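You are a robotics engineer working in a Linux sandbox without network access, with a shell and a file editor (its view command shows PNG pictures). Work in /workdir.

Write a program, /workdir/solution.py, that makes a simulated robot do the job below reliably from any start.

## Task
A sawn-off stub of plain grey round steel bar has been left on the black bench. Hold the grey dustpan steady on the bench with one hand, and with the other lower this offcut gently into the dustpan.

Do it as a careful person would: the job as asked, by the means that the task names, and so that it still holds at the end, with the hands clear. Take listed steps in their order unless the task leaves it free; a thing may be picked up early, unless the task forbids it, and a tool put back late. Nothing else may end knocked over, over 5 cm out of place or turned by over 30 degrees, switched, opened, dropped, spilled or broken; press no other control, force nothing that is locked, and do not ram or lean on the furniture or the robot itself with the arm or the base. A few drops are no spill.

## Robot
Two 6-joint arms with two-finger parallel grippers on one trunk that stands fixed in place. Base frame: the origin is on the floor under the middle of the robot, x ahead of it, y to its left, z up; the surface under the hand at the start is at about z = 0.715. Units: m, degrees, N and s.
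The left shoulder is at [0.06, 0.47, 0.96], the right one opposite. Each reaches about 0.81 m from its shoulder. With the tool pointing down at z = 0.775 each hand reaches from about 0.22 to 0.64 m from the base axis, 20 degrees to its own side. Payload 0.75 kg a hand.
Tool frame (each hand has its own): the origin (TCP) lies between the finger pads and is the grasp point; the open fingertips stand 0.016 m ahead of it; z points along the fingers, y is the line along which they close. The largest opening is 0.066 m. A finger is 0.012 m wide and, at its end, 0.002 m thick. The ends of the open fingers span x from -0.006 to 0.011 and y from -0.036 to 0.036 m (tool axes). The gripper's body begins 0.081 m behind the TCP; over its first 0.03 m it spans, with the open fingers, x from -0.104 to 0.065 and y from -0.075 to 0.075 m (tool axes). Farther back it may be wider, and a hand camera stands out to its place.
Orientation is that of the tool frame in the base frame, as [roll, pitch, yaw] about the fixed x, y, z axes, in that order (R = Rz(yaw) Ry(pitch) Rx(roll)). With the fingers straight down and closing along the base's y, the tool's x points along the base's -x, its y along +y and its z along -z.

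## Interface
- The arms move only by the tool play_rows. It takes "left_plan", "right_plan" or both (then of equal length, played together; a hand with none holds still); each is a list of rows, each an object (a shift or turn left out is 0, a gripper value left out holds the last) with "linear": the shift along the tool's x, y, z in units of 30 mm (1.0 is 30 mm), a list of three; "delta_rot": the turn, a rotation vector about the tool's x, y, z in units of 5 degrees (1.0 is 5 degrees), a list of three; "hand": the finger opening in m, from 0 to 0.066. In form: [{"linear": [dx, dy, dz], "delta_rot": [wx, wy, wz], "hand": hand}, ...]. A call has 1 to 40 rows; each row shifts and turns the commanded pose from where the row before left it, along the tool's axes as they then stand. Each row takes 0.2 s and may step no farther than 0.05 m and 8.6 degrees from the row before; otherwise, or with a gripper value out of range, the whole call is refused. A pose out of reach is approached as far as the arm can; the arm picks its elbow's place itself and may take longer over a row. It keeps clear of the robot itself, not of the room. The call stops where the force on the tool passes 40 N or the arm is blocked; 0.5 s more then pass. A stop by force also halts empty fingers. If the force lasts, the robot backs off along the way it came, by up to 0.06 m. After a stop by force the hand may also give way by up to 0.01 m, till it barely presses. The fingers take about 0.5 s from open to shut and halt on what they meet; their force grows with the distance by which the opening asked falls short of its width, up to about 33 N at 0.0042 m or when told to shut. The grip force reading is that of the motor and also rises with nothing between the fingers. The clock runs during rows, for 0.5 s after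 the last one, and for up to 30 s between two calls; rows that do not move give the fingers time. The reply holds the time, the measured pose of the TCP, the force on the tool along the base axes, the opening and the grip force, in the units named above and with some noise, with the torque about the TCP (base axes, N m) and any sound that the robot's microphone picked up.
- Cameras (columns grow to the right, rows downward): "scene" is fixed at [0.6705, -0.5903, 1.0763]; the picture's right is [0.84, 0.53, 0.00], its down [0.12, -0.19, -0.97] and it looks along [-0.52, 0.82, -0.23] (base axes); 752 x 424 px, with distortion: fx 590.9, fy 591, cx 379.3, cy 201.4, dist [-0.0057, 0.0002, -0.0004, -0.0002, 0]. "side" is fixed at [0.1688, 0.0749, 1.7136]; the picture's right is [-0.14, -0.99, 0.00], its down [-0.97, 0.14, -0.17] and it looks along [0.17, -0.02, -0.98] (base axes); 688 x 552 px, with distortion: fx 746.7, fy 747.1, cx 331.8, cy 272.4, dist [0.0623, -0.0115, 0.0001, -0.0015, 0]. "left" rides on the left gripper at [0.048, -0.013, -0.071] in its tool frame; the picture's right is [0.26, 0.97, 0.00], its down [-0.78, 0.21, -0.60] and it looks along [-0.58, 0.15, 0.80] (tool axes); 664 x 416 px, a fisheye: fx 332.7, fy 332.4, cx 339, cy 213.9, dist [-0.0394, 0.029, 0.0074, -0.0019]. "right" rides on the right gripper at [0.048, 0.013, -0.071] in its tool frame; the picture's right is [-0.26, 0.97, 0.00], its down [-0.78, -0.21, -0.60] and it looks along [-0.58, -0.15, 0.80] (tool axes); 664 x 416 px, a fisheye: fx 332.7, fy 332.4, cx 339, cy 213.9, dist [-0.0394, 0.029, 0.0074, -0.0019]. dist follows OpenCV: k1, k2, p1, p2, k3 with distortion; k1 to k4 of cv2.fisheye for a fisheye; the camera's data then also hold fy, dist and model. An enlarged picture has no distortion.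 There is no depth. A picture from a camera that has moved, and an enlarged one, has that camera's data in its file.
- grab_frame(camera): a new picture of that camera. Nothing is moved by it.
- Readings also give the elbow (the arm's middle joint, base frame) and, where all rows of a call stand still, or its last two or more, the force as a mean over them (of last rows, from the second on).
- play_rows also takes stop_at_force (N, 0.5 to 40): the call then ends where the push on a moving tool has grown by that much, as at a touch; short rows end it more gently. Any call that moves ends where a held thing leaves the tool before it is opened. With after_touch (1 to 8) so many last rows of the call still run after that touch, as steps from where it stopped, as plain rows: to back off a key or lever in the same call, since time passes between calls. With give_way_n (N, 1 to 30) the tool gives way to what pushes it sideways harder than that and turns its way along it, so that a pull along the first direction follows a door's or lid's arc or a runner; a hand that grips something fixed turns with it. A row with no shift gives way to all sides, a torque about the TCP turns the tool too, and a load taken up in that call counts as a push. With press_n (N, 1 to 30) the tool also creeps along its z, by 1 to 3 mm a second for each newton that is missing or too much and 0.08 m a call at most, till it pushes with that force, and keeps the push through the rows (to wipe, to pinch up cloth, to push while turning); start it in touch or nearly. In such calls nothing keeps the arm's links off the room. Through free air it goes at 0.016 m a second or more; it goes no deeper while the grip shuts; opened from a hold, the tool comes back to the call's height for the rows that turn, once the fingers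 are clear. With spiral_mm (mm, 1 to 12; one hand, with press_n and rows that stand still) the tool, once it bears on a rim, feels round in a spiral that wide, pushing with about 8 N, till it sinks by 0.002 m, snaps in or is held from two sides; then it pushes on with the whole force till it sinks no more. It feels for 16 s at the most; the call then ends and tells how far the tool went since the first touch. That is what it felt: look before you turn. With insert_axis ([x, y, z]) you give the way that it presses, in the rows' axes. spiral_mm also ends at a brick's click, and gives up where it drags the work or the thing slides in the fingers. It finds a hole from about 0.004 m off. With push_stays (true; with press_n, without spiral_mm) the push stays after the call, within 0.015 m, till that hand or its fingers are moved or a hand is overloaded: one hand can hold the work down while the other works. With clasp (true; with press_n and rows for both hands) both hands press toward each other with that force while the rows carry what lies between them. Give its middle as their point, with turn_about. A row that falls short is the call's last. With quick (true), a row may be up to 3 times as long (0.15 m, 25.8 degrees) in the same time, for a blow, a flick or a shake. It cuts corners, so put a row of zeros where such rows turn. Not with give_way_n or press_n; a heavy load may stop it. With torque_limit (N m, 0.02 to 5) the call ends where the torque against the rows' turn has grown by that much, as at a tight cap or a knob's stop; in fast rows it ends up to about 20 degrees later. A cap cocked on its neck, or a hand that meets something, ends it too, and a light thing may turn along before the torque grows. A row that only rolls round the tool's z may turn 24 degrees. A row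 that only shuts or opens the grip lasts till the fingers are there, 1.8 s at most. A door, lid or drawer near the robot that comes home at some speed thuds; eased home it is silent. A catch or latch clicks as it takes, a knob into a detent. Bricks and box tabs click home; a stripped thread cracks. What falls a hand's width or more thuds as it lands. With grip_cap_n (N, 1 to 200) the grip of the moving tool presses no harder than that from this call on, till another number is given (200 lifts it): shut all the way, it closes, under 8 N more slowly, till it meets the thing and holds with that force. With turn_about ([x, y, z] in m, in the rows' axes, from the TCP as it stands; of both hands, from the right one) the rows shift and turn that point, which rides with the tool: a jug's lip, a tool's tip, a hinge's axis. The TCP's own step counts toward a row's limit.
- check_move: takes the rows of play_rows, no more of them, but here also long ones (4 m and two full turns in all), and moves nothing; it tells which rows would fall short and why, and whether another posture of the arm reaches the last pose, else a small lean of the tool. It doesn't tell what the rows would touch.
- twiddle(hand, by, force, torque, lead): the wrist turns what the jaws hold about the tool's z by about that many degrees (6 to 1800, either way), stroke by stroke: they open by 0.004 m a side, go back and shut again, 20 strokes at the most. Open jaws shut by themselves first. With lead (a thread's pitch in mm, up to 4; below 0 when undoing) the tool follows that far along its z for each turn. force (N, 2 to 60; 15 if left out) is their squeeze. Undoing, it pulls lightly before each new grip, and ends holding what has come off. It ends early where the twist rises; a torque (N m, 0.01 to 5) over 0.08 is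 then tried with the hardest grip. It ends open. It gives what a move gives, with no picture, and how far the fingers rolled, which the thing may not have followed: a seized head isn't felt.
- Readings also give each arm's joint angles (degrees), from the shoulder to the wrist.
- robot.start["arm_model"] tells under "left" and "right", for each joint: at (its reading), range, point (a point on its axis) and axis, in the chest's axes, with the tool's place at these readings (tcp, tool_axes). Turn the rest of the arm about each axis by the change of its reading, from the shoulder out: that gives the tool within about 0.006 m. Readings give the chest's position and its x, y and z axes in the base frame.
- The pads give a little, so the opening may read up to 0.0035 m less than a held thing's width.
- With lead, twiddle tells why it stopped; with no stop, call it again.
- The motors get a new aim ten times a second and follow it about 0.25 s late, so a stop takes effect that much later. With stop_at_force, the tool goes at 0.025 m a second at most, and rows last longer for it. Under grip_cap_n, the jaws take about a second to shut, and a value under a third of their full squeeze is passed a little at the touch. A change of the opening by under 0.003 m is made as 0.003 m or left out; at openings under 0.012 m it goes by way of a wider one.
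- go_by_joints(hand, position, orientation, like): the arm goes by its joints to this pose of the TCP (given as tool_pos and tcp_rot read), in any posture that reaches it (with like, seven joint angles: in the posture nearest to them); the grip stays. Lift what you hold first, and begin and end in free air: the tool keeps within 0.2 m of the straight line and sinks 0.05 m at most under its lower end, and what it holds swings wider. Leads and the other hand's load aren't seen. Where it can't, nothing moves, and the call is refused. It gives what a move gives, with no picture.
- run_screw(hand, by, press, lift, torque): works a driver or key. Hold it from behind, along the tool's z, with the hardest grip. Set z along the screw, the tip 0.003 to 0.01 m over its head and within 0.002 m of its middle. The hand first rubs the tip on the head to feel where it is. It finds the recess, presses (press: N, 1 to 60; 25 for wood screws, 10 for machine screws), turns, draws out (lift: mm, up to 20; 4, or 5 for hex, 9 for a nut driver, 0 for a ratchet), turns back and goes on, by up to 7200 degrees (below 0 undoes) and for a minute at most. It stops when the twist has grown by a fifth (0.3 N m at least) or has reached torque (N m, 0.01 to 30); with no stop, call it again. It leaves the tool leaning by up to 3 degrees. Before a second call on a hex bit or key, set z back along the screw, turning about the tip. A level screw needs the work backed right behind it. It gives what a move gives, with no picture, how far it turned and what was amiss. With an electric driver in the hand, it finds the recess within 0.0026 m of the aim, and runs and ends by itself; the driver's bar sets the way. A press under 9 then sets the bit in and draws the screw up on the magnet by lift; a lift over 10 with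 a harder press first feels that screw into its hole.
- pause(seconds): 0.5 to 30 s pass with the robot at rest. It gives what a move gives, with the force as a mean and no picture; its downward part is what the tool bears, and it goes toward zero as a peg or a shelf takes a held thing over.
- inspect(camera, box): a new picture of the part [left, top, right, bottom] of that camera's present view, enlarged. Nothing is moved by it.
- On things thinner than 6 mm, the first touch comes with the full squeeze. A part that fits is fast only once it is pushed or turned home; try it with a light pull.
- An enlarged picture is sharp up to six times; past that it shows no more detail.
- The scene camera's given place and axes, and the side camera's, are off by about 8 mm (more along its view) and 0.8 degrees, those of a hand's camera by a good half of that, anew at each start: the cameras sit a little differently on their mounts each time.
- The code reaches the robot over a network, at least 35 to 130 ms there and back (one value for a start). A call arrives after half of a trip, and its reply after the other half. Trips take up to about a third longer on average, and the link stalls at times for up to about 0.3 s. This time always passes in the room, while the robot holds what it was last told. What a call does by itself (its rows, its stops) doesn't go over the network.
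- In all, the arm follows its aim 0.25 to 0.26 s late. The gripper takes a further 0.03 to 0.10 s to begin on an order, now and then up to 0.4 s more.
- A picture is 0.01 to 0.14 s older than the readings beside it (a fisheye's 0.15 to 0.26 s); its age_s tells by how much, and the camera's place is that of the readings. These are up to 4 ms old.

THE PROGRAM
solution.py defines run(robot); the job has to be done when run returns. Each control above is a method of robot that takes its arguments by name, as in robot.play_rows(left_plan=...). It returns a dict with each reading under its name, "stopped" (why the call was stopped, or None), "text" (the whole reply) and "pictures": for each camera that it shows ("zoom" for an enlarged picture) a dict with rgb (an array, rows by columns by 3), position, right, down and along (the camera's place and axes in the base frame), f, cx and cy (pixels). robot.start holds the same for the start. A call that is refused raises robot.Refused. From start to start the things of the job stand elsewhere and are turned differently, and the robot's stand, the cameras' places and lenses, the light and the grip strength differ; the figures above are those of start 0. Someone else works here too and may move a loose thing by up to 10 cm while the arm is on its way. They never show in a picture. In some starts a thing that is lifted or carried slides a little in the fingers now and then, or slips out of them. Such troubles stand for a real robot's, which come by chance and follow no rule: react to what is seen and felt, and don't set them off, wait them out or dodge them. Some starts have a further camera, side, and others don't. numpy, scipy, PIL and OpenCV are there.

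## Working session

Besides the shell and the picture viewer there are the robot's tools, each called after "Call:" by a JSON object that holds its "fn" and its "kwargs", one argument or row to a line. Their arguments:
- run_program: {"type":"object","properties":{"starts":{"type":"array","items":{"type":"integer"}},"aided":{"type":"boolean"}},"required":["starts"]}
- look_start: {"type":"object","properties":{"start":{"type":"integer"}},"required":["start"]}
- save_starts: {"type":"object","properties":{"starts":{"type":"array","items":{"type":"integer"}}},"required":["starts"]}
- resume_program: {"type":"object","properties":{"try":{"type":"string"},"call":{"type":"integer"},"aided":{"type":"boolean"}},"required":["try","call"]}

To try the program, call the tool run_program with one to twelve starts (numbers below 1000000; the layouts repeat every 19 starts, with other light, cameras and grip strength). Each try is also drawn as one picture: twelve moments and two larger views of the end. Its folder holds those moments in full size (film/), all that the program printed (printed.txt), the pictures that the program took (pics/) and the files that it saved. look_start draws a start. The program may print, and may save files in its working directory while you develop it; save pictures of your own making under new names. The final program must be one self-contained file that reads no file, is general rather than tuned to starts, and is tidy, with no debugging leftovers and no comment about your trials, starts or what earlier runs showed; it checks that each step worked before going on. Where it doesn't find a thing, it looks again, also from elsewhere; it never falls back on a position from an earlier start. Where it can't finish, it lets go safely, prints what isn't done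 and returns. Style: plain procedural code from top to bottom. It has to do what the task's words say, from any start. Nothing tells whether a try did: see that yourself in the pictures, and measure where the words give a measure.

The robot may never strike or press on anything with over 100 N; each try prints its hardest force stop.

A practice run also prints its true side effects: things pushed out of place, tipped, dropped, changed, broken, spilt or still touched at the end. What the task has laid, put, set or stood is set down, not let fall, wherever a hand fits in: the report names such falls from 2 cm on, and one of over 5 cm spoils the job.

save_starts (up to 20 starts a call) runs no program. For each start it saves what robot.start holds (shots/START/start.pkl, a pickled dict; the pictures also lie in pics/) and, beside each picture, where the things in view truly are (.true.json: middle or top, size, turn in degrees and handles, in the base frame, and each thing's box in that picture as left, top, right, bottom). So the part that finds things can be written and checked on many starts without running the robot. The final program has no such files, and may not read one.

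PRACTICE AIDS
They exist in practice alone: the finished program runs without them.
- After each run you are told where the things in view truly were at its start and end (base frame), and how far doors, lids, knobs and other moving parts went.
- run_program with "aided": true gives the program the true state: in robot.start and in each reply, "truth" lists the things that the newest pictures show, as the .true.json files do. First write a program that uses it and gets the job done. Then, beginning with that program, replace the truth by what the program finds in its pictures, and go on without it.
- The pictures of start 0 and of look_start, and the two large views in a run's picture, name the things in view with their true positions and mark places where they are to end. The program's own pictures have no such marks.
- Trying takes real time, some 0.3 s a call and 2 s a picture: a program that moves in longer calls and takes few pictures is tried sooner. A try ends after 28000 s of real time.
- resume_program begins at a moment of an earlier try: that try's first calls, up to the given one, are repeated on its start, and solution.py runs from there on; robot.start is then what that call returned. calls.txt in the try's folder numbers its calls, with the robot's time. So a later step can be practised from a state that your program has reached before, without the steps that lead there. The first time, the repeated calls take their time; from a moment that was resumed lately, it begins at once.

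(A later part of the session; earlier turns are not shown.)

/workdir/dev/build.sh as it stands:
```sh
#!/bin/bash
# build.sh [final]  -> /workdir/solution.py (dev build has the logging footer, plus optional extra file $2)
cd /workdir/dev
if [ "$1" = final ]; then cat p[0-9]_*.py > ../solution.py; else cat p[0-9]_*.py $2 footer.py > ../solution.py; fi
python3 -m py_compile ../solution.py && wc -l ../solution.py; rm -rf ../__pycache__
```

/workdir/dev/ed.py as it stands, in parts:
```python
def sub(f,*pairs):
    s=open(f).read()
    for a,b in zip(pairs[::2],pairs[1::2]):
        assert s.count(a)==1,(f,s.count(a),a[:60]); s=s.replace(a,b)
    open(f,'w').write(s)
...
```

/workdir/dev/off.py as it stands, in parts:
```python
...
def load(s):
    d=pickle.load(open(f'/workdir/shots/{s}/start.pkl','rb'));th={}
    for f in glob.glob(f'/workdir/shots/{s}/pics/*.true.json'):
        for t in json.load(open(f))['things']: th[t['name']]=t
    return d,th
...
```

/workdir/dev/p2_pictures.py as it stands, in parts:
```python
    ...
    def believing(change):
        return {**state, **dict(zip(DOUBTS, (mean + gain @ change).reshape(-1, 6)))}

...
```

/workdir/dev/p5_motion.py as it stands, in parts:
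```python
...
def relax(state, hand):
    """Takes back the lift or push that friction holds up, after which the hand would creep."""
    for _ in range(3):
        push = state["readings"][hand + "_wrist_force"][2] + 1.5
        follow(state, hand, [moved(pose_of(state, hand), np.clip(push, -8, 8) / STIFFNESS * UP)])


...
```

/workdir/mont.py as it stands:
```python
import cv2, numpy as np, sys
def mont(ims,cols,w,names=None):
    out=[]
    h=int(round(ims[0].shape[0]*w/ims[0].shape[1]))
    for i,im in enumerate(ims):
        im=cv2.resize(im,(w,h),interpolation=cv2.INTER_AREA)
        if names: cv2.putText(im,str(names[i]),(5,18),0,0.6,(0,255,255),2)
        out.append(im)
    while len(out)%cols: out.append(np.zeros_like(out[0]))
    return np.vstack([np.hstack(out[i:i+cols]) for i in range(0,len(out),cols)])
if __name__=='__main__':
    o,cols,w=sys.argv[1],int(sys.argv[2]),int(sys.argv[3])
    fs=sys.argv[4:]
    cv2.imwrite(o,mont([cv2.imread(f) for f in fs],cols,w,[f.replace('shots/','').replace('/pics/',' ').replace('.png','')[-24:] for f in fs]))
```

```bash
cd /workdir; cat dev/p6_job.py; cat dev/footer.py; cat dev/off.py; cat dev/replay.py; cat dev/t10.py; cat dev/brief.py; cat dev/ed.py
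```

```text
# ---------------------------------------------------------------- the job

def make_plan(state):
    """Chooses the grips. A hold on the dustpan is kept, unless it is now in the way."""
    if state["hold"]:
        plan = choose_plan(state, state["hold"]["carrier"], state["hold"]["hold"][None])
        if plan["cost"] < BARRED:
            return plan
        release_pan(state)
    return min((choose_plan(state, carrier, pan_holds()) for carrier in HANDS),
               key=lambda plan: plan["cost"])


def hold_pan(state, plan):
    """Grips the dustpan where it stands. Tells whether the fingers have it."""
    hand, hold = plan["holder"], plan["hold"]
    if not travel(state, hand, backed(hold_pose(hand, state["pan"], hold), WAY_IN)):
        return False
    for distance, tolerance in APPROACH:
        loosen(state, "pan", 0.2 * DOUBTS["pan"])
        if not (observe(state, look(state, hand), "pan")
                and steer(state, hand, backed(hold_pose(hand, state["pan"], hold), distance), tolerance)):
            return False
    relax(state, hand)
    if not hold[6] - 0.0025 < set_fingers(state, hand, 0.0, 12) < 1.3 * hold[6] + 0.004:
        return False
    loosen(state, "pan", 0.3 * DOUBTS["pan"])
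    observe(state, look(state, fixed_cameras(state)[-1]), "pan")
    state["hold"] = plan
    return True


def release_pan(state):
    if state["hold"]:
        let_go(state, state["hold"]["holder"])
        state["hold"] = None


def pick_bar(state, plan):
    """Grips the offcut. Tells whether the fingers have it."""
    hand = plan["carrier"]
    if not travel(state, hand, backed(pick_pose(hand, state["bar"], plan["pick"]), WAY_IN)):
        return False
    for distance, tolerance in APPROACH:
        view = look(state, hand)
        loosen(state, "bar", 0.5 * DOUBTS["bar"])
        if not observe(state, view, "bar"):
            return False
        observe(state, without_bar(state, view, "bar"), "pan")
        if not steer(state, hand, backed(pick_pose(hand, state["bar"], plan["pick"]), distance), tolerance):
            return False
    if abs(set_fingers(state, hand, 0.0) - 2 * BAR_RADIUS) > 0.004:
        return False
    pose = pose_of(state, hand)
    load = np.array([state["bar"][:3] - pose[:3], state["bar"][3:]]) @ tool_axes(pose) * [1, 0, 1]
    state.update(supposing(state, "load", load.ravel()))
    loosen(state, hand + " arm", LOAD_SAG)
    return True


def has_bar(state, hand):
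    return abs(opening_of(state, hand) - 2 * BAR_RADIUS) < 0.008


def check_load(state, hand):
    """Looks how far the offcut has slid in the fingers, and where the dustpan is from here."""
    view, down = look(state, hand), np.r_[-UP @ tool_axes(pose_of(state, hand)), 0, 0, 0]
    trials = [supposing(state, "load", state["load"] + slide * down) for slide in (0, 0.008, 0.016, 0.024)]
    supports = [observe(trial, view, "load") for trial in trials]
    state.update(trials[np.argmax(supports)])
    observe(state, without_bar(state, view, "load"), "pan")


def foot_of(state, poses):
    """The point under the held offcut's middle at the height of its lowest edge."""
    bar = held_bar(state["load"], poses[..., :3], tool_axes(poses))
    upright = np.minimum(np.abs(bar[..., 5:]), 1)
    return bar[..., :3] - (BAR_LENGTH / 2 * upright + BAR_RADIUS * np.sqrt(1 - upright ** 2)) * UP


def at_carry_height(state, poses):
    """The poses raised or lowered till the held offcut just clears what lies under it."""
    foot = foot_of(state, poses)
    return moved(poses, (BENCH + carry_height(state, foot) - foot[..., 2])[..., None] * UP)


def carry_bar(state, plan):
    """Carries the offcut, low and a stretch at a time, till it hangs over its spot in the dustpan."""
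    def cost(poses):
        poses = at_carry_height(state, poses)
        return way_cost(state, hand, poses) + ((foot_of(state, poses)[..., 2] - BENCH) / 0.04) ** 4

    hand = plan["carrier"]
    if not follow(state, hand, [moved(pose_of(state, hand), CARRY_HEIGHT * UP)], 0.008):
        return False
    for _ in range(12):
        if not has_bar(state, hand):
            return False
        check_load(state, hand)
        if not steer(state, hand, at_carry_height(state, pose_of(state, hand)), 0.008):
            return False
        pose = pose_of(state, hand)
        goal = pads_at(hand, from_pan(state["pan"], plan["spot"]), np.r_[plan["heading"], plan["pick"][1:]])
        goal[2] = pose[2]
        if way_length(goal - pose) < 0.015:
            return True
        corners, costs = route(cost, pose, goal, [1, 1, 0, 4, 0, 0])
        path = np.vstack([line(*ends, 0.012) for ends in zip([pose, *corners], corners)])
        if not (passable(costs) and follow(state, hand, at_carry_height(state, path[:10]), 0.015)):
            return False
    return False


def lower_bar(state, hand):
    """Lowers the offcut in small steps till it sinks no more. Tells whether it has then reached
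    the dustpan's floor or, beside the dustpan, the bench."""
    held_back, sinking = 0.0, False
    for _ in range(50):
        pose = pose_of(state, hand)
        foot = foot_of(state, pose)
        gap = foot[2] - BENCH - PAN_FLOOR * over_pan(state["pan"], foot, 0.0)
        if held_back > (0.0045 if sinking else 0.022) or gap < -0.02:
            return abs(gap) < 0.012
        step = max(0.002, 0.4 * (gap - 0.008))
        if not follow(state, hand, [moved(pose, -step * UP)], 0.003):
            return False
        sunk = pose[2] - pose_of(state, hand)[2]
        sinking = sinking or sunk > 0.6 * step
        held_back = 0.0 if sunk > 0.6 * step else held_back + step - sunk
    return False


def attempt(state):
    """One attempt at the job. Returns what went wrong, or None."""
    if not survey(state):
        return "the dustpan or the offcut was not found"
    plan = make_plan(state)
    if plan["cost"] >= BARRED:
        return "the dustpan and the offcut cannot both be reached"
    if not state["hold"] and not hold_pan(state, plan):
        let_go(state, plan["holder"])
        return "the dustpan was not gripped"
    hand = plan["carrier"]
    if not pick_bar(state, plan):
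        let_go(state, hand)
        return "the offcut was not gripped"
    if not (carry_bar(state, plan) and lower_bar(state, hand)):
        if has_bar(state, hand):
            lower_bar(state, hand)
        let_go(state, hand)
        return "the offcut was not lowered into the dustpan"
    let_go(state, hand)
    release_pan(state)
    if not (survey(state) and over_pan(state["pan"], state["bar"][:3], BAR_RADIUS)):
        return "the offcut is not seen in the dustpan"
    return None


def run(robot):
    state = {name: np.zeros(6) for name in DOUBTS}
    state.update({"covariance": np.diag(np.concatenate(list(DOUBTS.values())) ** 2 + 1e-12),
                  "robot": robot, "readings": robot.start, "pan found": False, "hold": None})
    learn_room(state)
    for _ in range(3):
        trouble = attempt(state)
        if not trouble:
            print("Done.")
            return
        print(trouble)
    release_pan(state)
    print("Not done: " + trouble)


# ---- dev logging (not in the final file)
import pickle as _pk, time as _tm, traceback as _tb
class _Proxy:
    def __init__(s, robot):
        s.r = robot; s.start = robot.start; s.Refused = robot.Refused
        s.f = open('log.pkl', 'wb'); _pk.dump(('start', {}, robot.start), s.f)
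    def __getattr__(s, n):
        def call(**k):
            try: r = getattr(s.r, n)(**k)
            except s.Refused as e:
                _pk.dump((n, k, str(e)), s.f); s.f.flush(); raise
            _pk.dump((n, k, r), s.f); s.f.flush(); return r
        return call
_run = run
def run(robot):
    _run(_Proxy(robot))
# offline helpers
import sys,glob,pickle,json,time,os,re
import numpy as np,cv2
sys.path.append('/workdir')
from mont import mont
src=''.join(open(f).read() for f in sorted(glob.glob('/workdir/dev/p[0-9]_*.py')))
if 'state["fit"]' not in src: src=re.sub(r'(\n    match, in_sight = .*\n)',r'\1    state["fit"] = match, in_sight, change @ change, weights.sum(), believing(change)\n',src)
src=src.replace('state["fit"] = ','FIT[:] = ');FIT=[]
open('/tmp/sol_all.py','w').write(src)
exec(compile(src,'/tmp/sol_all.py','exec'))
np.set_printoptions(precision=1,suppress=True,linewidth=200)
def load(s):
    d=pickle.load(open(f'/workdir/shots/{s}/start.pkl','rb'));th={}
    for f in glob.glob(f'/workdir/shots/{s}/pics/*.true.json'):
        for t in json.load(open(f))['things']: th[t['name']]=t
    return d,th
def read_log(d):
    L=[];f=open(d+'/log.pkl','rb')
    while True:
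        try: L.append(pickle.load(f))
        except EOFError: return L
def fresh(d):
    return dict({n:np.zeros(6) for n in DOUBTS},readings=d,covariance=np.diag(np.concatenate(list(DOUBTS.values()))**2+1e-12))
def views_of(st,d,skip=()): return [view_of(st,c,p) for c,p in d['pictures'].items() if c not in skip]
def true_pan(th): t=th['dustpan'];return np.r_[t['centre'][:2],np.radians(t['yaw']),0,0,0]
def pan_err(st,th): e=st['pan'][:3]-true_pan(th)[:3];return np.r_[e[:2]*1000,np.degrees(wrap(e[2]))]
def bgr(v,mask=True):
    im=v['rgb'][...,::-1].astype('u1').copy()
    if mask: m=v['clear']<.99;im[m,2]=np.minimum(im[m,2].astype(int)+50,255)
    return im
def dots(im,px,col=(0,0,255),r=1):
    for u in px: cv2.circle(im,tuple(np.round(u).astype(int).tolist()),r,col,-1)
    return im
def draw(st,v,thing,im=None,col=(0,0,255),r=2):
    v=placed(st,v);p,_,_,f=outline(st,v,thing);return dots(bgr(v) if im is None else im,project(v,p[f]),col,r)
def true_post(th):
    t=th.get('pocket tray',{'yaw':-90,'centre':[0.492,-0.27,0.72]});R=turn(np.radians(t['yaw']+90)*UP);l=(bench_grid(MAP_CELL,0)-t['centre'])@R
    return (l[...,0]>.051)&(l[...,0]<.141)&(l[...,1]>.22)&(l[...,1]<.31)
OBS=[];_observe=observe
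def observe(st,v,thing):
    r=_observe(st,v,thing);OBS.append((thing,v['camera'],r,*FIT[:4],FIT[4][thing].copy() if thing in DOUBTS else None));return r
def obs_str(o): return '%s%s %.2f/%.2f/%.0f'%(o[1][:2],'' if o[2] else '!',o[3],o[4],o[5])
# replay.py RUNDIR [cur] : replays a logged try through its own solution.py (or the current parts), tracing calls
import sys,pickle,glob,os,time,numpy as np,cv2
sys.path.append('/workdir')
from mont import mont
np.set_printoptions(precision=1,suppress=True,linewidth=220)
def read_log(d):
    L=[];f=open(d+'/log.pkl','rb')
    while True:
        try: L.append(pickle.load(f))
        except EOFError: return L
class End(Exception): pass
class Fake:
    class Refused(Exception): pass
    def __init__(s,L): s.L=L;s.i=0;s.start=L[0][2];s.truth={};s.upd(s.start)
    def upd(s,r):
        for t in r.get('truth',[]): s.truth[t['name']]=t
    def __getattr__(s,n):
        def call(**k):
            s.i+=1
            if s.i>=len(s.L) or s.L[s.i][0]!=n: raise End('diverged at %d'%s.i)
            r=s.L[s.i][2]
            if isinstance(r,str): raise s.Refused(r)
            s.upd(r);return r
        return call
def replay(d,cur=False,out=print,draw=True):
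    src=''.join(open(f).read() for f in sorted(glob.glob('/workdir/dev/p[0-9]_*.py'))) if cur else open(d+'/solution.py').read().split('# ---- dev logging')[0]
    G={};open('/tmp/rep_src.py','w').write(src);exec(compile(src,'/tmp/rep_src.py','exec'),G)
    R=Fake(read_log(d));ims=[];names=[];depth=[0];S={};calls=[]
    G['print']=lambda *a:out(R.i,'PRINT',*a)
    def P(p): return np.r_[p[:3]*1000,np.degrees(p[3:])]
    def pic(view,pts,tag):
        if not draw: return
        im=view['rgb'][...,::-1].astype('u1').copy();m=view['clear']<.99;im[m,2]=np.minimum(im[m,2].astype(int)+50,255)
        if pts is not None:
            for u in G['project'](view,pts): cv2.circle(im,tuple(np.round(u).astype(int).tolist()),2,(0,0,255),-1)
        if names and names[-1].split()[0]==str(R.i): old=ims.pop();im[(old==(0,0,255)).all(-1)]=(0,255,0);tag=names.pop().split(' ',1)[1]+' '+tag
        ims.append(cv2.resize(im,(664,416)));names.append('%d %s'%(R.i,tag))
    def wrapf(n,post,quiet=False):
        if n not in G: return
        f=G[n]
        def g(*a,**k):
            depth[0]+=quiet;t=time.process_time();r=f(*a,**k);depth[0]-=quiet;S['t']=time.process_time()-t
            if not depth[0]: post(r,*a,**k)
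            return r
        G[n]=g
    def tr():
        b=R.truth.get('steel blank');p=R.truth.get('dustpan')
        return '| T bar %d,%d t%s z%d pan %d,%d y%d t%s z%d,%d'%(*np.round(np.array(b['centre'][:2])*1000),b['tilt'],round(b['foot_top_z'][0]*1000-715),*np.round(np.array(p['centre'][:2])*1000),p['yaw'],p['tilt'],*np.round(np.array(p['foot_top_z'])*1000-715)) if b and p else ''
    def fp(r,view,pan,*a,**k):
        calls.append(('fit_pan',R.i,view,(pan.copy(),)+a,k,r,dict(R.truth)))
        if not r: out(R.i,'  fit_pan',view['camera'],None);pts,_,_,fc=G['pan_outline'](G['to_pan'](pan,view['position']));pic(view,G['from_pan'](pan,pts[fc]),'pan None');return
        out(R.i,'  fit_pan',view['camera'],'d',(r['pan']-pan)*[1000,1000,57.3],'rise %.1f'%(r['rise']*1000),'tilt',np.degrees(r['tilt'][:2]),'m %.2f s %.2f'%(r['match'],r['in_sight']),tr())
        v=G['shifted'](view,r['rise']*G['UP'],r['tilt']);pts,_,_,fc=G['pan_outline'](G['to_pan'](r['pan'],v['position']));pic(v,G['from_pan'](r['pan'],pts[fc]),'pan')
    def fb(r,view,bar,*a,**k):
        m,ax=bar['middle'],bar['axis']
        calls.append(('fit_bar',R.i,view,(dict(bar),)+a,k,r,dict(R.truth)))
        if r: out(R.i,'  fit_bar',view['camera'],'d',(r['middle']-m)*1000,'axis',np.degrees(r['axis'][:2]),'m %.2f s %.2f'%(r['match'],r['in_sight']),'z %.1f'%(r['middle'][2]*1000),tr());m,ax=r['middle'],r['axis']
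        else: out(R.i,'  fit_bar',view['camera'],None,tr())
        pts,_,_,fc=G['bar_outline'](m,ax,view['position']);pic(view,pts[fc],'bar' if r else 'bar None')
    wrapf('fit_pan',fp);wrapf('fit_bar',fb)
    def sp(r,views): calls.append(('search_pan',R.i,views,(),{},r,dict(R.truth)));out(R.i,'search_pan %.1fs'%S['t'],[(f['camera'],(f['pan']*[1000,1000,57.3]).round().tolist(),round(float(f['match']),2),round(float(f['in_sight']),2)) for f in r])
    wrapf('search_pan',sp,True)
    def sb(r,views,*a): calls.append(('search_bar',R.i,views,a,{},r,dict(R.truth)));out(R.i,'search_bar %.1fs'%S['t'],a[1:],r and (r['middle']*1000,r['axis'],round(r.get('evidence',0),2)),tr())
    wrapf('search_bar',sb,True)
    wrapf('find_tall',lambda r,views,*a:calls.append(('find_tall',R.i,views,a,{},r,dict(R.truth))))
    def fm(r,v): calls.append(('find_mount',R.i,v,(),{},r,{}));out(R.i,'mount %.1fs'%S['t'],P(r))
    wrapf('find_mount',fm)
    def mp(r,s): S['state']=s;out(R.i,'plan %.1fs cost %.2f'%(S['t'],r['cost']),*((r['carrier'],'hold',P(r['hold'][:6]),'pick',np.degrees(r['pick']),'spot',r['spot']*1000,round(np.degrees(r['heading']))) if 'hold' in r else ()))
    wrapf('make_plan',mp)
    wrapf('route',lambda r,*a:S.update(rc=r[1].max(),rt=S['t']))
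    def tv(r,s,h,g): S['state']=s;out(R.i,'travel',h,r,P(g),'maxcost %.1f %.1fs'%(S['rc'],S['rt']),'err',P(np.r_[s['error'][h]]))
    wrapf('travel',tv)
    wrapf('steer',lambda r,s,h,g,*a:out(R.i,' steer',h,r,P(g),'miss',P(g-G['pose_of'](s,h))))
    wrapf('set_fingers',lambda r,s,h,*a:out(R.i,'fingers',h,a,r,s['readings'][h+'_grasp_force']))
    for n in('hold_pan','pick_bar','carry_bar','lower_bar','survey'): wrapf(n,lambda r,s,*a,n=n:out(R.i,n.upper(),r,'t',s['readings']['clock']))
    wrapf('check_load',lambda r,s,h:out(R.i,' load',r,s['load']['middle']*1000,np.degrees(s['load']['axis'][:2]),'foot %.1f'%(1000*G['foot_height'](s,G['pose_of'](s,h))),'inpan',G['to_pan'](s['pan'],G['held_bar'](s,G['pose_of'](s,h))['middle'])[:2]*1000,'err',P(np.r_[s['error'][h]])))
    def fo(r,s,h,c,*a,**k):
        if a and a[0]<=0.003 and s['load']: out(R.i,'   low foot %.1f'%(1000*G['foot_height'](s,G['pose_of'](s,h))),'F',s['readings'].get(h+'_mean force'))
    wrapf('follow',fo)
    try: G['run'](R)
    except End as e: out(e)
    return dict(G=G,ims=ims,names=names,state=S.get('state'),calls=calls,R=R)
if __name__=='__main__':
    d=glob.glob('/workdir/runs/'+sys.argv[1])[0]
    lo=int(os.environ.get('LO',0));hi=int(os.environ.get('HI',9999))
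    o=replay(d,'cur' in sys.argv,lambda *a:print(*a) if not isinstance(a[0],int) or lo<=a[0]<=hi else 0)
    keep=[k for k,n in enumerate(o['names']) if lo<=int(n.split()[0])<=hi];o['ims']=[o['ims'][k] for k in keep];o['names']=[o['names'][k] for k in keep]
    if o['ims']: cv2.imwrite('/workdir/v/b.jpg',mont(o['ims'][:24],4,480,o['names']))
from off import *
skip=sys.argv[3:]
for s in range(int(sys.argv[1]),int(sys.argv[2])):
    d,th=load(s);st=fresh(d);OBS.clear();t=time.time();V=views_of(st,d,skip);a=[obs_str(o) for o in OBS];OBS.clear()
    ok=find_pan(st,V);b=[obs_str(o) for o in OBS[-len(V):]];OBS.clear();t1=time.time();ok2=find_bar(st,V);B=np.array(th['steel blank']['centre'])
    good=[o for o in OBS if np.linalg.norm(o[-1][:3]-B)<.025 and o[-1][5]>.7][:3];bad=[o[2] for o in OBS if np.linalg.norm(o[-1][:3]-B)>.025 or o[-1][5]<.7]
    print(s,'%.1f %.1f'%(t1-t,time.time()-t1),*a,'|',int(ok),pan_err(st,th),*b,'|',int(ok2),(st['bar'][:2]-B[:2])*1000,*[obs_str(o)[:7] for o in good],'bad %.2f'%max(bad+[0]))
# brief.py 'GLOB' : one-line facts per logged (aided) try
from replay import *
import re
for d in sorted(glob.glob('/workdir/runs/'+sys.argv[1]),key=lambda d:(d.split('_')[0],int(re.findall(r'\d+',d)[-1]))):
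    L=read_log(d);T={};pz=[];bz=[];bt=[];pt=[];P=[];W=[]
    for i,(n,k,r) in enumerate(L):
        if isinstance(r,str): print('REFUSED',r);continue
        for t in r.get('truth',[]):
            if t['name']=='dustpan': pz.append(t['centre'][2]);pt.append(t['tilt']);P.append(t['centre'][:2]+[t['yaw']])
            if t['name']=='steel blank': bz.append(t['foot_top_z'][0]);bt.append(t['tilt']);B=t['centre']
        for h in('left','right'):
            if k.get(h+'_plan',[{}])[0].get('hand')==0: W.append('%s%.1f/%.0fN'%(h[0],r[h+'_gripper_width']*1000,r[h+'_grasp_force']))
        if r.get('stopped'): W.append('[%d %s]'%(i,r['stopped'].split(':')[1].split(';')[0]))
        s=[l for l in r.get('text','').split('\n') if re.search('sound|heard|thud|micro',l)]
        if s: W.append('[%d %s]'%(i,s))
    if not P: print(d.split('/')[-1],list(L[0][2]['pictures'])[3:],*W);continue
    a=np.radians(P[-1][2]);e=np.array(B[:2])-P[-1][:2];loc=np.array([e@[np.cos(a),np.sin(a)],e@[-np.sin(a),np.cos(a)]])*1000
    print(d.split('/')[-1],'' if 'side' in L[0][2]['pictures'] else 'NOSIDE','pan dz%.0f t%d'%((max(pz)-pz[0])*1000,max(pt)),(np.array(P[-1])-P[0])*[1000,1000,1],'bar zmax %.0f tmax %d end'%(max(bz)*1000-715,max(bt)),loc.round(),bt[-1],*W)
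def sub(f,*pairs):
    s=open(f).read()
    for a,b in zip(pairs[::2],pairs[1::2]):
        assert s.count(a)==1,(f,s.count(a),a[:60]); s=s.replace(a,b)
    open(f,'w').write(s)
def setfn(f,name,text):
    import re
    s=open(f).read();m=re.search(r'^def %s\(.*?(?=^def |^# -----|\Z)'%name,s,re.S|re.M);assert m,(f,name)
    s=s[:m.start()]+(text.strip('\n')+'\n\n\n' if text.strip() else '')+s[m.end():];open(f,'w').write(s)
```

```bash
cd /workdir/dev; cat > replay.py <<'EOF'
# replay.py RUNDIR [cur] : replays a logged try through its own solution.py (or the current parts), tracing calls. env LO/HI limit, Q=1 quiet
import sys,pickle,glob,os,time,re,numpy as np,cv2
sys.path.append('/workdir')
from mont import mont
np.set_printoptions(precision=1,suppress=True,linewidth=220)
def read_log(d):
    L=[];f=open(d+'/log.pkl','rb')
    while True:
        try: L.append(pickle.load(f))
        except EOFError: return L
class End(BaseException): pass
class Fake:
    class Refused(Exception): pass
    def __init__(s,L): s.L=L;s.i=0;s.start=L[0][2];s.truth={};s.upd(s.start)
    def upd(s,r):
        for t in r.get('truth',[]): s.truth[t['name']]=t
    def __getattr__(s,n):
        def call(**k):
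            s.i+=1
            if s.i>=len(s.L) or s.L[s.i][0]!=n: raise End('diverged at %d'%s.i)
            r=s.L[s.i][2]
            if isinstance(r,str): raise s.Refused(r)
            s.upd(r);return r
        return call
def I(v): return ','.join('%.0f'%x for x in np.ravel(v))
def F(v): return ','.join('%.1f'%x for x in np.ravel(v))
def P(p): return np.r_[p[:3]*1000,np.degrees(p[3:])]
def replay(d,cur=False,out=print,draw=True,quiet=False):
    src=''.join(open(f).read() for f in sorted(glob.glob('/workdir/dev/p[0-9]_*.py'))) if cur else open(d+'/solution.py').read().split('# ---- dev logging')[0]
    if 'state["fit"]' not in src: src=re.sub(r'(\n    match, in_sight = .*\n)',r'\1    state["fit"] = match, in_sight, change @ change, weights.sum(), believing(change)\n',src)
    src=src.replace('state["fit"] = ','FIT[:] = ');FIT=[]
    G={'FIT':FIT};open('/tmp/rep_src.py','w').write(src);exec(compile(src,'/tmp/rep_src.py','exec'),G)
    R=Fake(read_log(d));ims=[];names=[];depth=[0];S={};calls=[]
    G['print']=lambda *a:out(R.i,'PRINT',*a)
    def pic(view,pts,tag):
        if not draw: return
        im=view['rgb'][...,::-1].astype('u1').copy();m=view['clear']<.99;im[m,2]=np.minimum(im[m,2].astype(int)+50,255)
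        if pts is not None:
            for u in G['project'](view,pts): cv2.circle(im,tuple(np.round(u).astype(int).tolist()),2,(0,0,255),-1)
        if names and names[-1].split()[:2]==[str(R.i),tag.split()[0]]: old=ims.pop();im[(old==(0,0,255)).all(-1)]=(0,255,0);tag=names.pop().split(' ',1)[1]+' '+tag.split(' ',1)[1]
        ims.append(im);names.append('%d %s'%(R.i,tag))
    def wrapf(n,post,hide=False):
        if n not in G: return
        f=G[n]
        def g(*a,**k):
            before=dict(a[0]) if isinstance(a[0],dict) else None
            depth[0]+=hide;t=time.process_time();r=f(*a,**k);depth[0]-=hide;S['t']=time.process_time()-t
            if not depth[0]:
                if before is not None: calls.append(dict(fn=n,i=R.i,before=before,after=dict(a[0]),args=a[1:],result=r,truth=dict(R.truth)))
                else: calls.append(dict(fn=n,i=R.i,args=a,result=r,truth=dict(R.truth)))
                post(r,*a,**k)
            elif n=='observe': S.setdefault('obs',[]).append((a[1]['camera'],r,*FIT[:3],FIT[4][a[2]].copy()))
            return r
        G[n]=g
    def pe(s):
        p=R.truth.get('dustpan')
        return 'panE '+F(np.r_[(s['pan'][:2]-p['centre'][:2])*1000,np.degrees(G['wrap'](s['pan'][2]-np.radians(p['yaw'])))]) if p else ''
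    def be(b):
        t=R.truth.get('steel blank')
        return 'barE '+F((b[:3]-t['centre'])*1000+[0,0,0])+' tilt %s foot %.0f'%(t['tilt'],t['foot_top_z'][0]*1000-715) if t else ''
    def held(s,h): p=G['pose_of'](s,h);return G['held_bar'](s['load'],p[:3],G['tool_axes'](p))
    def ob(r,s,v,thing):
        b=calls[-1]['before'];new=FIT[4];v2=G['placed'](new,v);p,_,_,f=G['outline'](new,v2,thing)
        if thing!='fingers' or not r: pic(v2,p[f],v['camera']+' '+thing+('' if r else '!'))
        if thing=='fingers' and r or quiet and r: return
        d={'pan':lambda:F((new['pan']-b['pan'])[:3]*[1000,1000,57.3])+' '+pe(s),'bar':lambda:F((new['bar']-b['bar'])[:3]*1000)+' '+be(s['bar']),'load':lambda:F(new['load'][:3]*1000),'fingers':lambda:''}[thing]()
        h=v['camera'];dh=' hand '+F((G['pose_of'](new,h)-G['pose_of'](b,h))[:3]*1000) if h in G['HANDS'] else ''
        out(R.i,'  obs',thing,h,'%.2f m%.2f s%.2f c%.0f'%(r,*FIT[:3]),'d',d+dh)
    wrapf('observe',ob)
    def os_(): return ' '.join('%s%s%.2f/%.2f/%.0f'%(o[0][:2],' ' if o[1] else '!',*o[2:5]) for o in S.pop('obs',[]))
    def fp(r,s,views,*a):
        out(R.i,'find_pan',r,'%.1fs'%S['t'],I(s['pan'][:3]*[1000,1000,57.3]),pe(s),os_())
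    wrapf('find_pan',fp,True)
    def fb(r,s,views,*a):
        O=S.pop('obs',[]);near=lambda o:np.linalg.norm(o[5][:3]-s['bar'][:3])<.02 and abs(o[5][3:]@s['bar'][3:])>.9
        S['obs']=[o for o in O if near(o)][:4]
        out(R.i,'find_bar',r,'%.1fs'%S['t'],I(s['bar'][:3]*1000),F(s['bar'][3:]),be(s['bar']),os_(),'other %.2f'%max([0]+[o[1] for o in O if not near(o)]))
        for v in views:
            v=G['placed'](s,v);pic(v,np.vstack([p[f] for p,_,_,f in(G['outline'](s,v,t) for t in('pan','bar')[:1+r])]),v['camera']+' survey')
    wrapf('find_bar',fb,True)
    wrapf('find_tall',lambda *a:0)
    def mp(r,s): S['state']=s;out(R.i,'plan %.1fs cost %.2f'%(S['t'],r['cost']),*((r['carrier'],'hold',I(P(r['hold'][:6])),'pick',I(np.degrees(r['pick'])),'spot',I(r['spot']*1000),round(np.degrees(r['heading']))) if 'hold' in r else ()))
    wrapf('make_plan',mp)
    wrapf('route',lambda r,*a:S.update(rc=r[1].max(),rt=S['t']))
    def tv(r,s,h,g):
        S['state']=s
        if not(quiet and r): out(R.i,'travel',h,r,I(P(g)),'maxcost %.1f %.1fs'%(S['rc'],S['rt']),'arm',F(np.degrees(s[h+' arm'])))
    wrapf('travel',tv)
    wrapf('steer',lambda r,s,h,g,*a:quiet and r or out(R.i,' steer',h,r,I(P(g)),'miss',F(P(g-G['pose_of'](s,h)))))
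    wrapf('set_fingers',lambda r,s,h,*a:out(R.i,'fingers',h,a,r,s['readings'][h+'_grasp_force']))
    for n in('hold_pan','pick_bar','carry_bar','lower_bar','survey','set_aside'): wrapf(n,lambda r,s,*a,n=n:out(R.i,n.upper(),r,'t',s['readings']['clock']))
    def cl(r,s,h):
        p=G['pose_of'](s,h);f=G['foot_of'](s,p);out(R.i,' load',r,F(s['load'][:3]*1000),'lean',F(np.degrees(held(s,h)[3:5])),'foot %.1f'%(1000*f[2]-715),'inpan',I(G['to_pan'](s['pan'],f)[:2]*1000),be(held(s,h)))
    wrapf('check_load',cl)
    def fo(r,s,h,c,*a,**k):
        if a and a[0]<=0.003 and not quiet: out(R.i,'   low foot %.1f'%(1000*G['foot_of'](s,G['pose_of'](s,h))[2]-715),'F',s['readings'].get(h+'_wrist_force'))
    wrapf('follow',fo)
    try: G['run'](R)
    except End as e: out(e)
    return dict(G=G,ims=ims,names=names,state=S.get('state'),calls=calls,R=R)
if __name__=='__main__':
    d=glob.glob('/workdir/runs/'+sys.argv[1])[0]
    lo=int(os.environ.get('LO',0));hi=int(os.environ.get('HI',9999))
    o=replay(d,'cur' in sys.argv,lambda *a:print(*a) if not isinstance(a[0],int) or lo<=a[0]<=hi else 0,quiet='Q' in os.environ)
    keep=[k for k,n in enumerate(o['names']) if lo<=int(n.split()[0])<=hi];o['ims']=[cv2.resize(o['ims'][k],(664,416)) for k in keep];o['names']=[o['names'][k] for k in keep]
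    n=len(keep)
    if n: cv2.imwrite('/workdir/v/b.jpg',mont(o['ims'][:24],4 if n>9 else 3 if n>4 else 2,480 if n>4 else 664,o['names']))
EOF
python3 - <<'EOF'
from ed import *
sub('p2_pictures.py','''    state["fit"] = match, in_sight, change @ change, weights.sum(), believing(change)\n''','')
EOF
./build.sh; df -h /workdir | tail -1; du -sh /workdir/runs
```

```text
1208 ../solution.py
/dev/vda        252G  2.3G   79G   3% /
690M	/workdir/runs
```

Call:
{"fn": "run_program", "kwargs": {
  "starts": [4,6,11,13],
  "aided": true
}}

```text
start 4: the program ran to its end; ended at 122 s after 74 calls; force stops 0; side effects: none; picture: runs/009_start4/film.png
truly, at the start (base frame, m): dustpan middle [0.352, 0.231, 0.747], turned 176.0 degrees; steel blank middle [0.261, -0.244, 0.745], turned 40.0 degrees; flanged bushing middle [0.464, -0.094, 0.732], turned -90.0 degrees; flanged bushing middle [0.464, -0.145, 0.732], turned -50.0 degrees; pocket tray middle [0.439, -0.17, 0.723], turned -90.0 degrees; flanged bushing middle [0.464, -0.195, 0.732], turned -10.0 degrees; marker pen middle [0.569, -0.16, 0.724], turned -82.0 degrees; hex key middle [0.629, -0.18, 0.717], turned -102.0 degrees
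truly, at the end (base frame, m): dustpan middle [0.354, 0.23, 0.747], turned 177.0 degrees; steel blank middle [0.31, 0.173, 0.749], turned -8.0 degrees; pocket tray middle [0.439, -0.17, 0.723], turned -90.0 degrees; flanged bushing middle [0.464, -0.195, 0.732], turned -10.0 degrees; flanged bushing middle [0.464, -0.145, 0.732], turned -50.0 degrees; flanged bushing middle [0.464, -0.094, 0.732], turned -90.0 degrees; bench scale tare button middle [0.408, -0.465, 0.734], slid to -0.0 (shut 0.0, open 0.002); bench scale middle [0.494, -0.41, 0.724], turned -90.0 degrees; marker pen middle [0.569, -0.16, 0.724], turned -82.0 degrees
truly, parts that move: bench scale tare button slides from 0 (shut) to 2 (open) mm: -0 at the start, -0 to -0 on the way, -0 at the end
Done.

start 6: the program ran to its end; ended at 198 s after 122 calls; force stops 1, the hardest at 40 N; side effects: none; picture: runs/009_start6/film.png
truly, at the start (base frame, m): dustpan middle [0.333, 0.083, 0.747], turned 68.0 degrees; steel blank middle [0.249, -0.179, 0.745], turned -58.0 degrees; flanged bushing middle [0.545, -0.179, 0.732], turned -90.0 degrees; flanged bushing middle [0.545, -0.23, 0.732], turned -50.0 degrees; pocket tray middle [0.52, -0.255, 0.723], turned -90.0 degrees; flanged bushing middle [0.545, -0.28, 0.732], turned -10.0 degrees; marker pen middle [0.65, -0.245, 0.724], turned -82.0 degrees
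truly, at the end (base frame, m): dustpan middle [0.33, 0.086, 0.747], turned 68.0 degrees; steel blank middle [0.367, 0.093, 0.749], turned -106.0 degrees; pocket tray middle [0.52, -0.255, 0.723], turned -90.0 degrees; flanged bushing middle [0.545, -0.179, 0.732], turned -90.0 degrees; flanged bushing middle [0.545, -0.23, 0.732], turned -50.0 degrees; flanged bushing middle [0.545, -0.28, 0.732], turned -10.0 degrees
truly, parts that move: bench scale tare button slides from 0 (shut) to 2 (open) mm: -0 at the start, -0 to -0 on the way, -0 at the end
stopped in row 8 (right hand): the force on the tool passed its limit at 40 N (the readings are from after the stop)
the offcut was not lowered into the dustpan
Done.

start 11: the program ran to its end; ended at 151 s after 89 calls; force stops 0; side effects: none; picture: runs/009_start11/film.png
truly, at the start (base frame, m): dustpan middle [0.368, 0.14, 0.747], turned 152.0 degrees; steel blank middle [0.267, -0.193, 0.745], turned 72.0 degrees; flanged bushing middle [0.499, -0.194, 0.732], turned -90.0 degrees; flanged bushing middle [0.499, -0.245, 0.732], turned -50.0 degrees; pocket tray middle [0.474, -0.27, 0.723], turned -90.0 degrees; drip mat middle [0.705, 0.392, 0.718], its own corners [[0.649, 0.512, 0.72], [0.651, 0.271, 0.718], [0.762, 0.274, 0.718], [0.757, 0.512, 0.72]], 98% lying open; marker pen middle [0.604, -0.26, 0.724], turned -82.0 degrees
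truly, at the end (base frame, m): dustpan middle [0.368, 0.139, 0.747], turned 152.0 degrees; steel blank middle [0.305, 0.112, 0.749], turned 31.0 degrees; drip mat middle [0.705, 0.392, 0.718], its own corners [[0.649, 0.512, 0.72], [0.651, 0.271, 0.718], [0.762, 0.274, 0.718], [0.757, 0.512, 0.72]], 98% lying open; flanged bushing middle [0.499, -0.194, 0.732], turned -90.0 degrees; flanged bushing middle [0.805, 0.217, 0.799], turned -71.0 degrees; flanged bushing middle [0.8, 0.294, 0.788], turned 64.0 degrees; flanged bushing middle [0.805, 0.246, 0.778], turned 136.0 degrees; flanged bushing middle [0.804, 0.208, 0.773], turned -163.0 degrees; flanged bushing middle [0.806, 0.324, 0.8], turned -9.0 degrees; flanged bushing middle [0.499, -0.245, 0.732], turned -50.0 degrees; flanged bushing middle [0.804, 0.164, 0.773], turned -4.0 degrees; drip mat middle [0.8, 0.165, 0.718], its own corners [[0.702, 0.22, 0.718], [0.701, 0.111, 0.718], [0.897, 0.114, 0.719], [0.897, 0.221, 0.718]], 100% lying open; pocket tray middle [0.474, -0.27, 0.723], turned -90.0 degrees; flanged bushing middle [0.823, 0.274, 0.779], turned 110.0 degrees; flanged bushing middle [0.803, 0.427, 0.784], turned -46.0 degrees; flanged bushing middle [0.839, 0.164, 0.794], turned -74.0 degrees
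truly, parts that move: bench scale tare button slides from 0 (shut) to 2 (open) mm: -0 at the start, -0 to -0 on the way, -0 at the end
stopped in row 11 (right hand): the held thing left the tool
the offcut was not lowered into the dustpan
the offcut was not gripped
the offcut was not lowered into the dustpan
Not done: the offcut was not lowered into the dustpan

start 13: the program ran to its end; ended at 109 s after 62 calls; force stops 0; side effects: none; picture: runs/009_start13/film.png
truly, at the start (base frame, m): dustpan middle [0.355, -0.087, 0.747], turned 128.0 degrees; steel blank middle [0.215, -0.281, 0.745], turned -152.0 degrees; flanged bushing middle [0.217, -0.421, 0.732], turned -135.0 degrees; flanged bushing middle [0.181, -0.457, 0.732], turned -95.0 degrees; pocket tray middle [0.146, -0.457, 0.723], turned -135.0 degrees; flanged bushing middle [0.146, -0.492, 0.732], turned -55.0 degrees; marker pen middle [0.245, -0.542, 0.724], turned -127.0 degrees
truly, at the end (base frame, m): dustpan middle [0.355, -0.086, 0.747], turned 128.0 degrees; steel blank middle [0.29, -0.1, 0.749], turned 121.0 degrees; flanged bushing middle [0.217, -0.421, 0.732], turned -135.0 degrees; flanged bushing middle [0.181, -0.457, 0.732], turned -95.0 degrees; pocket tray middle [0.146, -0.457, 0.723], turned -135.0 degrees; flanged bushing middle [0.146, -0.492, 0.732], turned -55.0 degrees
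Done.
```

```bash
cd /workdir/dev; export OMP_NUM_THREADS=1; python3 brief.py '009_*'; python3 replay.py 009_start6 | head -100
```

```text
009_start4  pan dz0 t0 [ 2. -1.  1.] bar zmax 68 tmax 3 end [41. 59.] 0 l25.3/10N r43.8/32N
009_start6  pan dz0 t0 [-3.  3.  0.] bar zmax 70 tmax 3 end [ 20. -32.] 0 l2.7/13N r44.5/25N [51  the force on the tool passed its limit at 40 N (the readings are from after the stop)] r29.1/12N l44.5/25N
009_start11  pan dz0 t0 [ 0. -1.  0.] bar zmax 71 tmax 5 end [43. 53.] 0 l2.8/14N r44.2/33N [34  the held thing left the tool] r44.0/33N
009_start13  pan dz0 t0 [0. 1. 0.] bar zmax 72 tmax 2 end [29. 60.] 0 l2.8/14N r44.3/33N
0 find_pan True 0.9s 330,82,68 panE -2.8,-1.3,0.3 si 0.93/0.96/1 sc 0.94/0.86/1 le 0.96/0.49/1 ri 0.84/0.45/3
1 travel left True 290,240,1040,-29,20,0 maxcost 0.0 0.3s arm -0.2,-0.1,0.1,-1.3,1.2,0.9
2 travel right True 290,-240,1040,29,20,-0 maxcost 0.0 0.3s arm 0.9,0.3,0.0,-3.1,-0.6,-2.0
3   obs pan left 0.49 m0.88 s0.61 c0 d -1.2,-0.0,0.0 panE -4.0,-1.3,0.3 hand 0.7,1.4,-0.0
4   obs pan right 0.67 m0.86 s0.87 c1 d 1.0,-1.1,0.1 panE -2.9,-2.4,0.4 hand 0.4,0.5,0.9
5 travel left True 250,200,1020,0,-10,0 maxcost 0.0 0.3s arm 0.3,-0.0,0.1,-1.6,1.2,1.1
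6 travel right True 250,-200,1020,0,-10,-0 maxcost 0.0 0.3s arm 1.2,0.3,-0.1,-3.5,-0.5,-1.7
10 find_pan True 0.9s 329,81,68 panE -3.6,-2.1,0.3 si 0.95/0.97/0 le 0.94/0.83/0 sc 0.94/0.86/0 ri 0.88/0.66/0
10 find_bar True 1.0s 247,-182,745 -0.0,-0.0,1.0 barE -2.1,-3.0,-0.3 tilt 0 foot 0 ri 0.85/1.00/0 si 0.76/0.87/0 le 0.74/0.92/0 sc 0.80/1.00/0 other 0.34
10 SURVEY True t 15.4
10 plan 3.1s cost 2.83 right hold 55,121,24,0,-30,0 pick 140,25,0 spot 25,0,44 84
11 travel left True 260,233,837,68,-30,0 maxcost 0.2 0.3s arm 0.4,-0.1,-0.0,-1.8,1.1,1.5
12   obs pan left 0.28 m0.97 s0.29 c0 d 0.9,0.8,-0.1 panE -3.0,-1.8,0.2 hand -0.4,-0.3,0.6
15  steer left True 250,206,785,68,-30,0 miss 1.2,-0.6,1.0,0.3,-0.1,-0.4
16   obs pan left 0.17 m0.98 s0.18 c0 d -0.4,-0.0,-0.0 panE -3.5,-1.8,0.2 hand 0.0,-0.1,0.1
20  steer left True 240,183,741,68,-30,0 miss 0.1,-0.2,1.3,-0.3,-0.4,-0.4
21   obs pan left 0.17 m0.98 s0.18 c0 d -0.7,-0.1,0.1 panE -4.1,-1.9,0.3 hand 0.0,-0.0,0.1
21  steer left True 239,182,741,68,-30,0 miss -0.7,-0.4,1.2,-0.2,-0.4,-0.4
25 fingers left (0.0, 12) 0.0027 12.6
26   obs pan side 0.74 m0.94 s0.82 c0 d -1.0,0.1,0.1 panE -3.1,-2.8,0.4
26 HOLD_PAN True t 44.5
27 travel right True 281,-210,861,140,25,0 maxcost 0.0 0.4s arm 1.5,0.3,-0.3,-3.7,-0.0,-1.2
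28   obs fingers right 0.00 m0.32 s1.00 c1 d  hand -0.0,-0.0,0.1
28   obs bar right 0.83 m0.90 s1.00 c1 d 1.6,0.8,-0.3 barE -0.6,-1.6,-0.6 tilt 0 foot 0 hand -0.8,-0.1,1.2
28   obs pan right 0.33 m0.75 s0.57 c0 d 0.2,0.5,0.1 panE -3.0,-2.6,0.4 hand 0.0,-0.2,-0.2
30  steer right True 263,-193,806,140,25,0 miss -0.6,-0.7,0.3,-0.0,0.0,0.4
31   obs bar right 0.86 m0.92 s1.00 c0 d 0.1,0.2,-0.2 barE -0.7,-1.4,-0.8 tilt 0 foot 0 hand -0.0,-0.1,0.3
31   obs pan right 0.15 m0.79 s0.23 c0 d 0.1,0.1,0.0 panE -2.9,-2.4,0.4 hand 0.1,-0.0,0.0
32  steer right True 247,-179,760,140,25,0 miss 2.2,-0.6,-0.5,-0.3,-0.4,-0.1
33   obs bar right 0.72 m0.88 s0.89 c0 d 0.2,0.3,0.1 barE -0.5,-1.1,-0.8 tilt 0 foot 0 hand 0.1,-0.0,-0.2
33   obs pan right 0.00 m0.33 s0.07 c0 d 0.0,0.0,-0.0 panE -1.8,-2.3,0.4 hand -0.1,-0.0,-0.0
38  steer right True 247,-179,760,140,25,0 miss 0.7,0.9,0.7,-0.0,-0.1,-0.2
39 fingers right (0.0,) 0.0445 24.8
39 PICK_BAR True t 66.1
41   obs load right 0.52 m0.84 s0.71 c1 d 7.9,-0.7,13.4 hand 0.0,0.0,-0.0
41   obs load right 0.54 m0.86 s0.69 c7 d 7.8,-0.8,14.1 hand 0.0,0.0,0.1
41   obs load right 0.00 m0.32 s0.75 c0 d 15.0,-0.8,28.3 hand 0.0,0.0,-0.0
41   obs load right 0.00 m0.31 s0.81 c0 d 17.6,-0.9,34.3 hand 0.0,0.0,0.0
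41   obs pan right 0.00 m0.39 s0.09 c0 d 0.0,0.1,0.0 panE -1.8,-2.2,0.4 hand -0.0,-0.0,0.1
41  load None 7.8,-0.8,14.1 lean 1.2,1.0 foot 11.7 inpan -277,-22 barE -1.4,-1.0,-0.7 tilt 2 foot 13
42  steer right True 245,-183,790,140,25,2 miss 0.1,0.8,0.2,-0.0,0.2,-0.1
44   obs load right 0.38 m0.75 s0.64 c0 d 7.8,-1.0,14.5 hand 0.0,0.0,-0.0
44   obs load right 0.34 m0.70 s0.69 c6 d 7.8,-1.1,15.3 hand -0.0,0.0,0.1
44   obs load right 0.00 m0.28 s0.75 c0 d 14.8,-1.0,28.8 hand 0.0,0.0,-0.0
44   obs load right 0.00 m0.27 s0.83 c0 d 17.7,-1.1,35.5 hand 0.0,0.0,0.0
44   obs pan right 0.00 m0.46 s0.17 c0 d 0.0,0.0,-0.0 panE -1.8,-2.3,0.4 hand -1.4,-0.1,-0.0
44  load None 7.8,-1.0,14.5 lean 0.4,0.3 foot 40.6 inpan -193,-96 barE -1.1,-0.3,-0.2 tilt 1 foot 41
44  steer right True 346,-133,796,118,24,1 miss 0.0,0.0,-6.8,0.0,0.0,0.0
46   obs load right 0.49 m0.82 s0.69 c0 d 8.5,-1.1,15.8 hand -0.0,0.0,-0.0
46   obs load right 0.50 m0.82 s0.71 c4 d 8.4,-1.2,16.6 hand -0.0,0.0,0.1
46   obs load right 0.00 m0.29 s0.76 c0 d 15.1,-1.0,29.4 hand 0.0,-0.0,-0.0
46   obs load right 0.00 m0.30 s0.84 c0 d 18.8,-1.0,37.8 hand 0.0,-0.0,-0.0
46   obs pan right 0.00 m0.39 s0.34 c0 d -0.1,0.2,-0.0 panE -1.9,-2.2,0.4 hand 1.3,-1.3,0.5
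46  load None 8.4,-1.2,16.6 lean 0.1,0.2 foot 39.4 inpan -108,-142 barE 0.1,-0.1,-0.5 tilt 1 foot 40
46  steer right True 419,-70,807,87,24,0 miss 0.0,0.0,4.2,0.0,0.0,0.0
48   obs load right 0.39 m0.75 s0.68 c0 d 7.9,-1.1,15.9 hand 0.0,0.0,0.0
48   obs load right 0.39 m0.74 s0.68 c8 d 7.8,-1.1,16.6 hand -0.0,0.0,0.1
48   obs load right 0.00 m0.23 s0.77 c0 d 15.6,-1.0,32.9 hand 0.0,0.0,-0.0
48   obs load right 0.00 m0.24 s0.85 c0 d 17.9,-1.1,38.7 hand -0.0,0.0,-0.0
48   obs pan right 0.20 m0.69 s0.41 c0 d 0.2,0.5,-0.1 panE -1.6,-1.7,0.4 hand -0.4,-0.6,-1.1
48  load None 7.9,-1.1,15.9 lean -0.5,-0.4 foot 66.7 inpan -65,-76 barE -0.6,-1.5,-2.0 tilt 0 foot 68
48  steer right True 374,-6,830,84,24,-0 miss 0.0,0.0,0.3,0.0,0.0,0.0
50   obs load right 0.49 m0.80 s0.72 c1 d 7.3,-1.1,16.0 hand -0.0,-0.0,0.0
50   obs load right 0.49 m0.81 s0.72 c7 d 7.3,-1.1,16.7 hand -0.0,-0.0,0.1
50   obs load right 0.00 m0.29 s0.76 c0 d 14.8,-0.8,31.4 hand 0.0,0.0,-0.0
50   obs load right 0.00 m0.31 s0.81 c0 d 16.8,-0.8,36.1 hand 0.0,-0.0,0.0
50   obs pan right 0.24 m0.94 s0.26 c0 d 0.2,0.4,-0.0 panE -1.5,-1.3,0.3 hand -0.3,0.7,0.2
50  load None 7.3,-1.1,16.7 lean 0.1,0.9 foot 42.6 inpan 36,-44 barE -0.5,0.0,-2.1 tilt 1 foot 45
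50  steer right True 381,100,801,65,25,-1 miss 0.0,0.0,-4.8,0.0,0.0,0.0
51 PRINT stopped in row 8 (right hand): the force on the tool passed its limit at 40 N (the readings are from after the stop)
51 CARRY_BAR False t 87.4
52    low foot 9.8 F [-2.4, -3.5, -2.5]
53    low foot 5.5 F [-4.2, -7.6, -0.9]
54    low foot 2.7 F [-4.4, -8.3, -1.1]
55    low foot 1.4 F [-4.5, -6.6, -1.1]
56    low foot 1.1 F [-6.9, -10.8, 1.2]
57    low foot 1.1 F [-5.5, -8.8, 2.2]
58    low foot 0.9 F [-10.4, -17.5, 2.6]
58 LOWER_BAR True t 95.5
59 fingers right (0.066,) 0.066 0.2
60 PRINT the offcut was not lowered into the dustpan
61 travel right True 250,-200,1020,0,-10,-0 maxcost 0.3 0.3s arm 1.6,-0.0,-0.1,-3.8,-0.1,-1.2
64 find_pan True 0.7s 326,82,68 panE -4.0,-3.3,0.3 si 0.94/0.82/0 sc 0.94/0.78/0 ri 0.85/0.58/0
64 find_bar True 0.7s 333,94,749 0.0,-0.0,1.0 barE -3.6,-2.5,0.7 tilt 0 foot 3 sc 0.86/1.00/0 ri 0.64/1.00/0 si 0.74/1.00/0 si 0.73/1.00/4 other 0.32
64 SURVEY True t 105.1
65 fingers left (0.066,) 0.0658 0.0
66 plan 5.3s cost 1.16 left hold -111,0,48,0,30,30 pick 70,-18,0 spot 25,-20,44 69
67 travel right True 313,-90,851,68,30,30 maxcost 0.0 0.3s arm 1.6,0.0,-0.2,-3.9,0.0,-1.1
68   obs pan right 0.56 m0.79 s0.86 c0 d 0.6,0.3,0.2 panE -2.7,-2.6,0.5 hand 0.0,-0.5,-0.6
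69  steer right True 301,-52,806,68,30,30 miss 0.6,0.2,-0.8,-0.5,-0.2,-0.1
70   obs pan right 0.43 m0.73 s0.79 c0 d 0.5,0.5,-0.0 panE -2.3,-2.1,0.5 hand 0.0,0.1,-0.2
71  steer right True 291,-20,768,68,30,30 miss -0.5,-0.5,-0.7,0.0,-0.2,0.0
72   obs pan right 0.14 m0.52 s0.71 c1 d 1.1,-0.1,-0.5 panE -1.2,-2.2,0.0 hand -0.2,0.3,0.2
72  steer right True 291,-20,768,68,30,30 miss -0.1,-0.6,-0.8,-0.6,-0.2,-0.1
76 fingers right (0.0, 12) 0.0291 12.1
77   obs pan side 0.76 m0.97 s0.80 c0 d -1.6,0.2,0.0 panE -2.8,-2.1,0.1
77 HOLD_PAN True t 134.4
78 travel left True 347,132,867,70,-18,0 maxcost 0.2 0.3s arm 0.5,-0.2,0.0,-1.8,1.1,1.5
79   obs bar left 0.52 m0.71 s1.00 c1 d -0.2,-1.4,-0.3 barE -2.5,-4.7,0.4 tilt 0 foot 3 hand 0.0,-0.0,1.6
79   obs pan left 0.40 m0.95 s0.44 c0 d -0.2,-0.3,0.1 panE -3.2,-2.3,0.1 hand -0.1,0.9,-0.3Exception ignored on flushing sys.stdout:
BrokenPipeError: [Errno 32] Broken pipe
```

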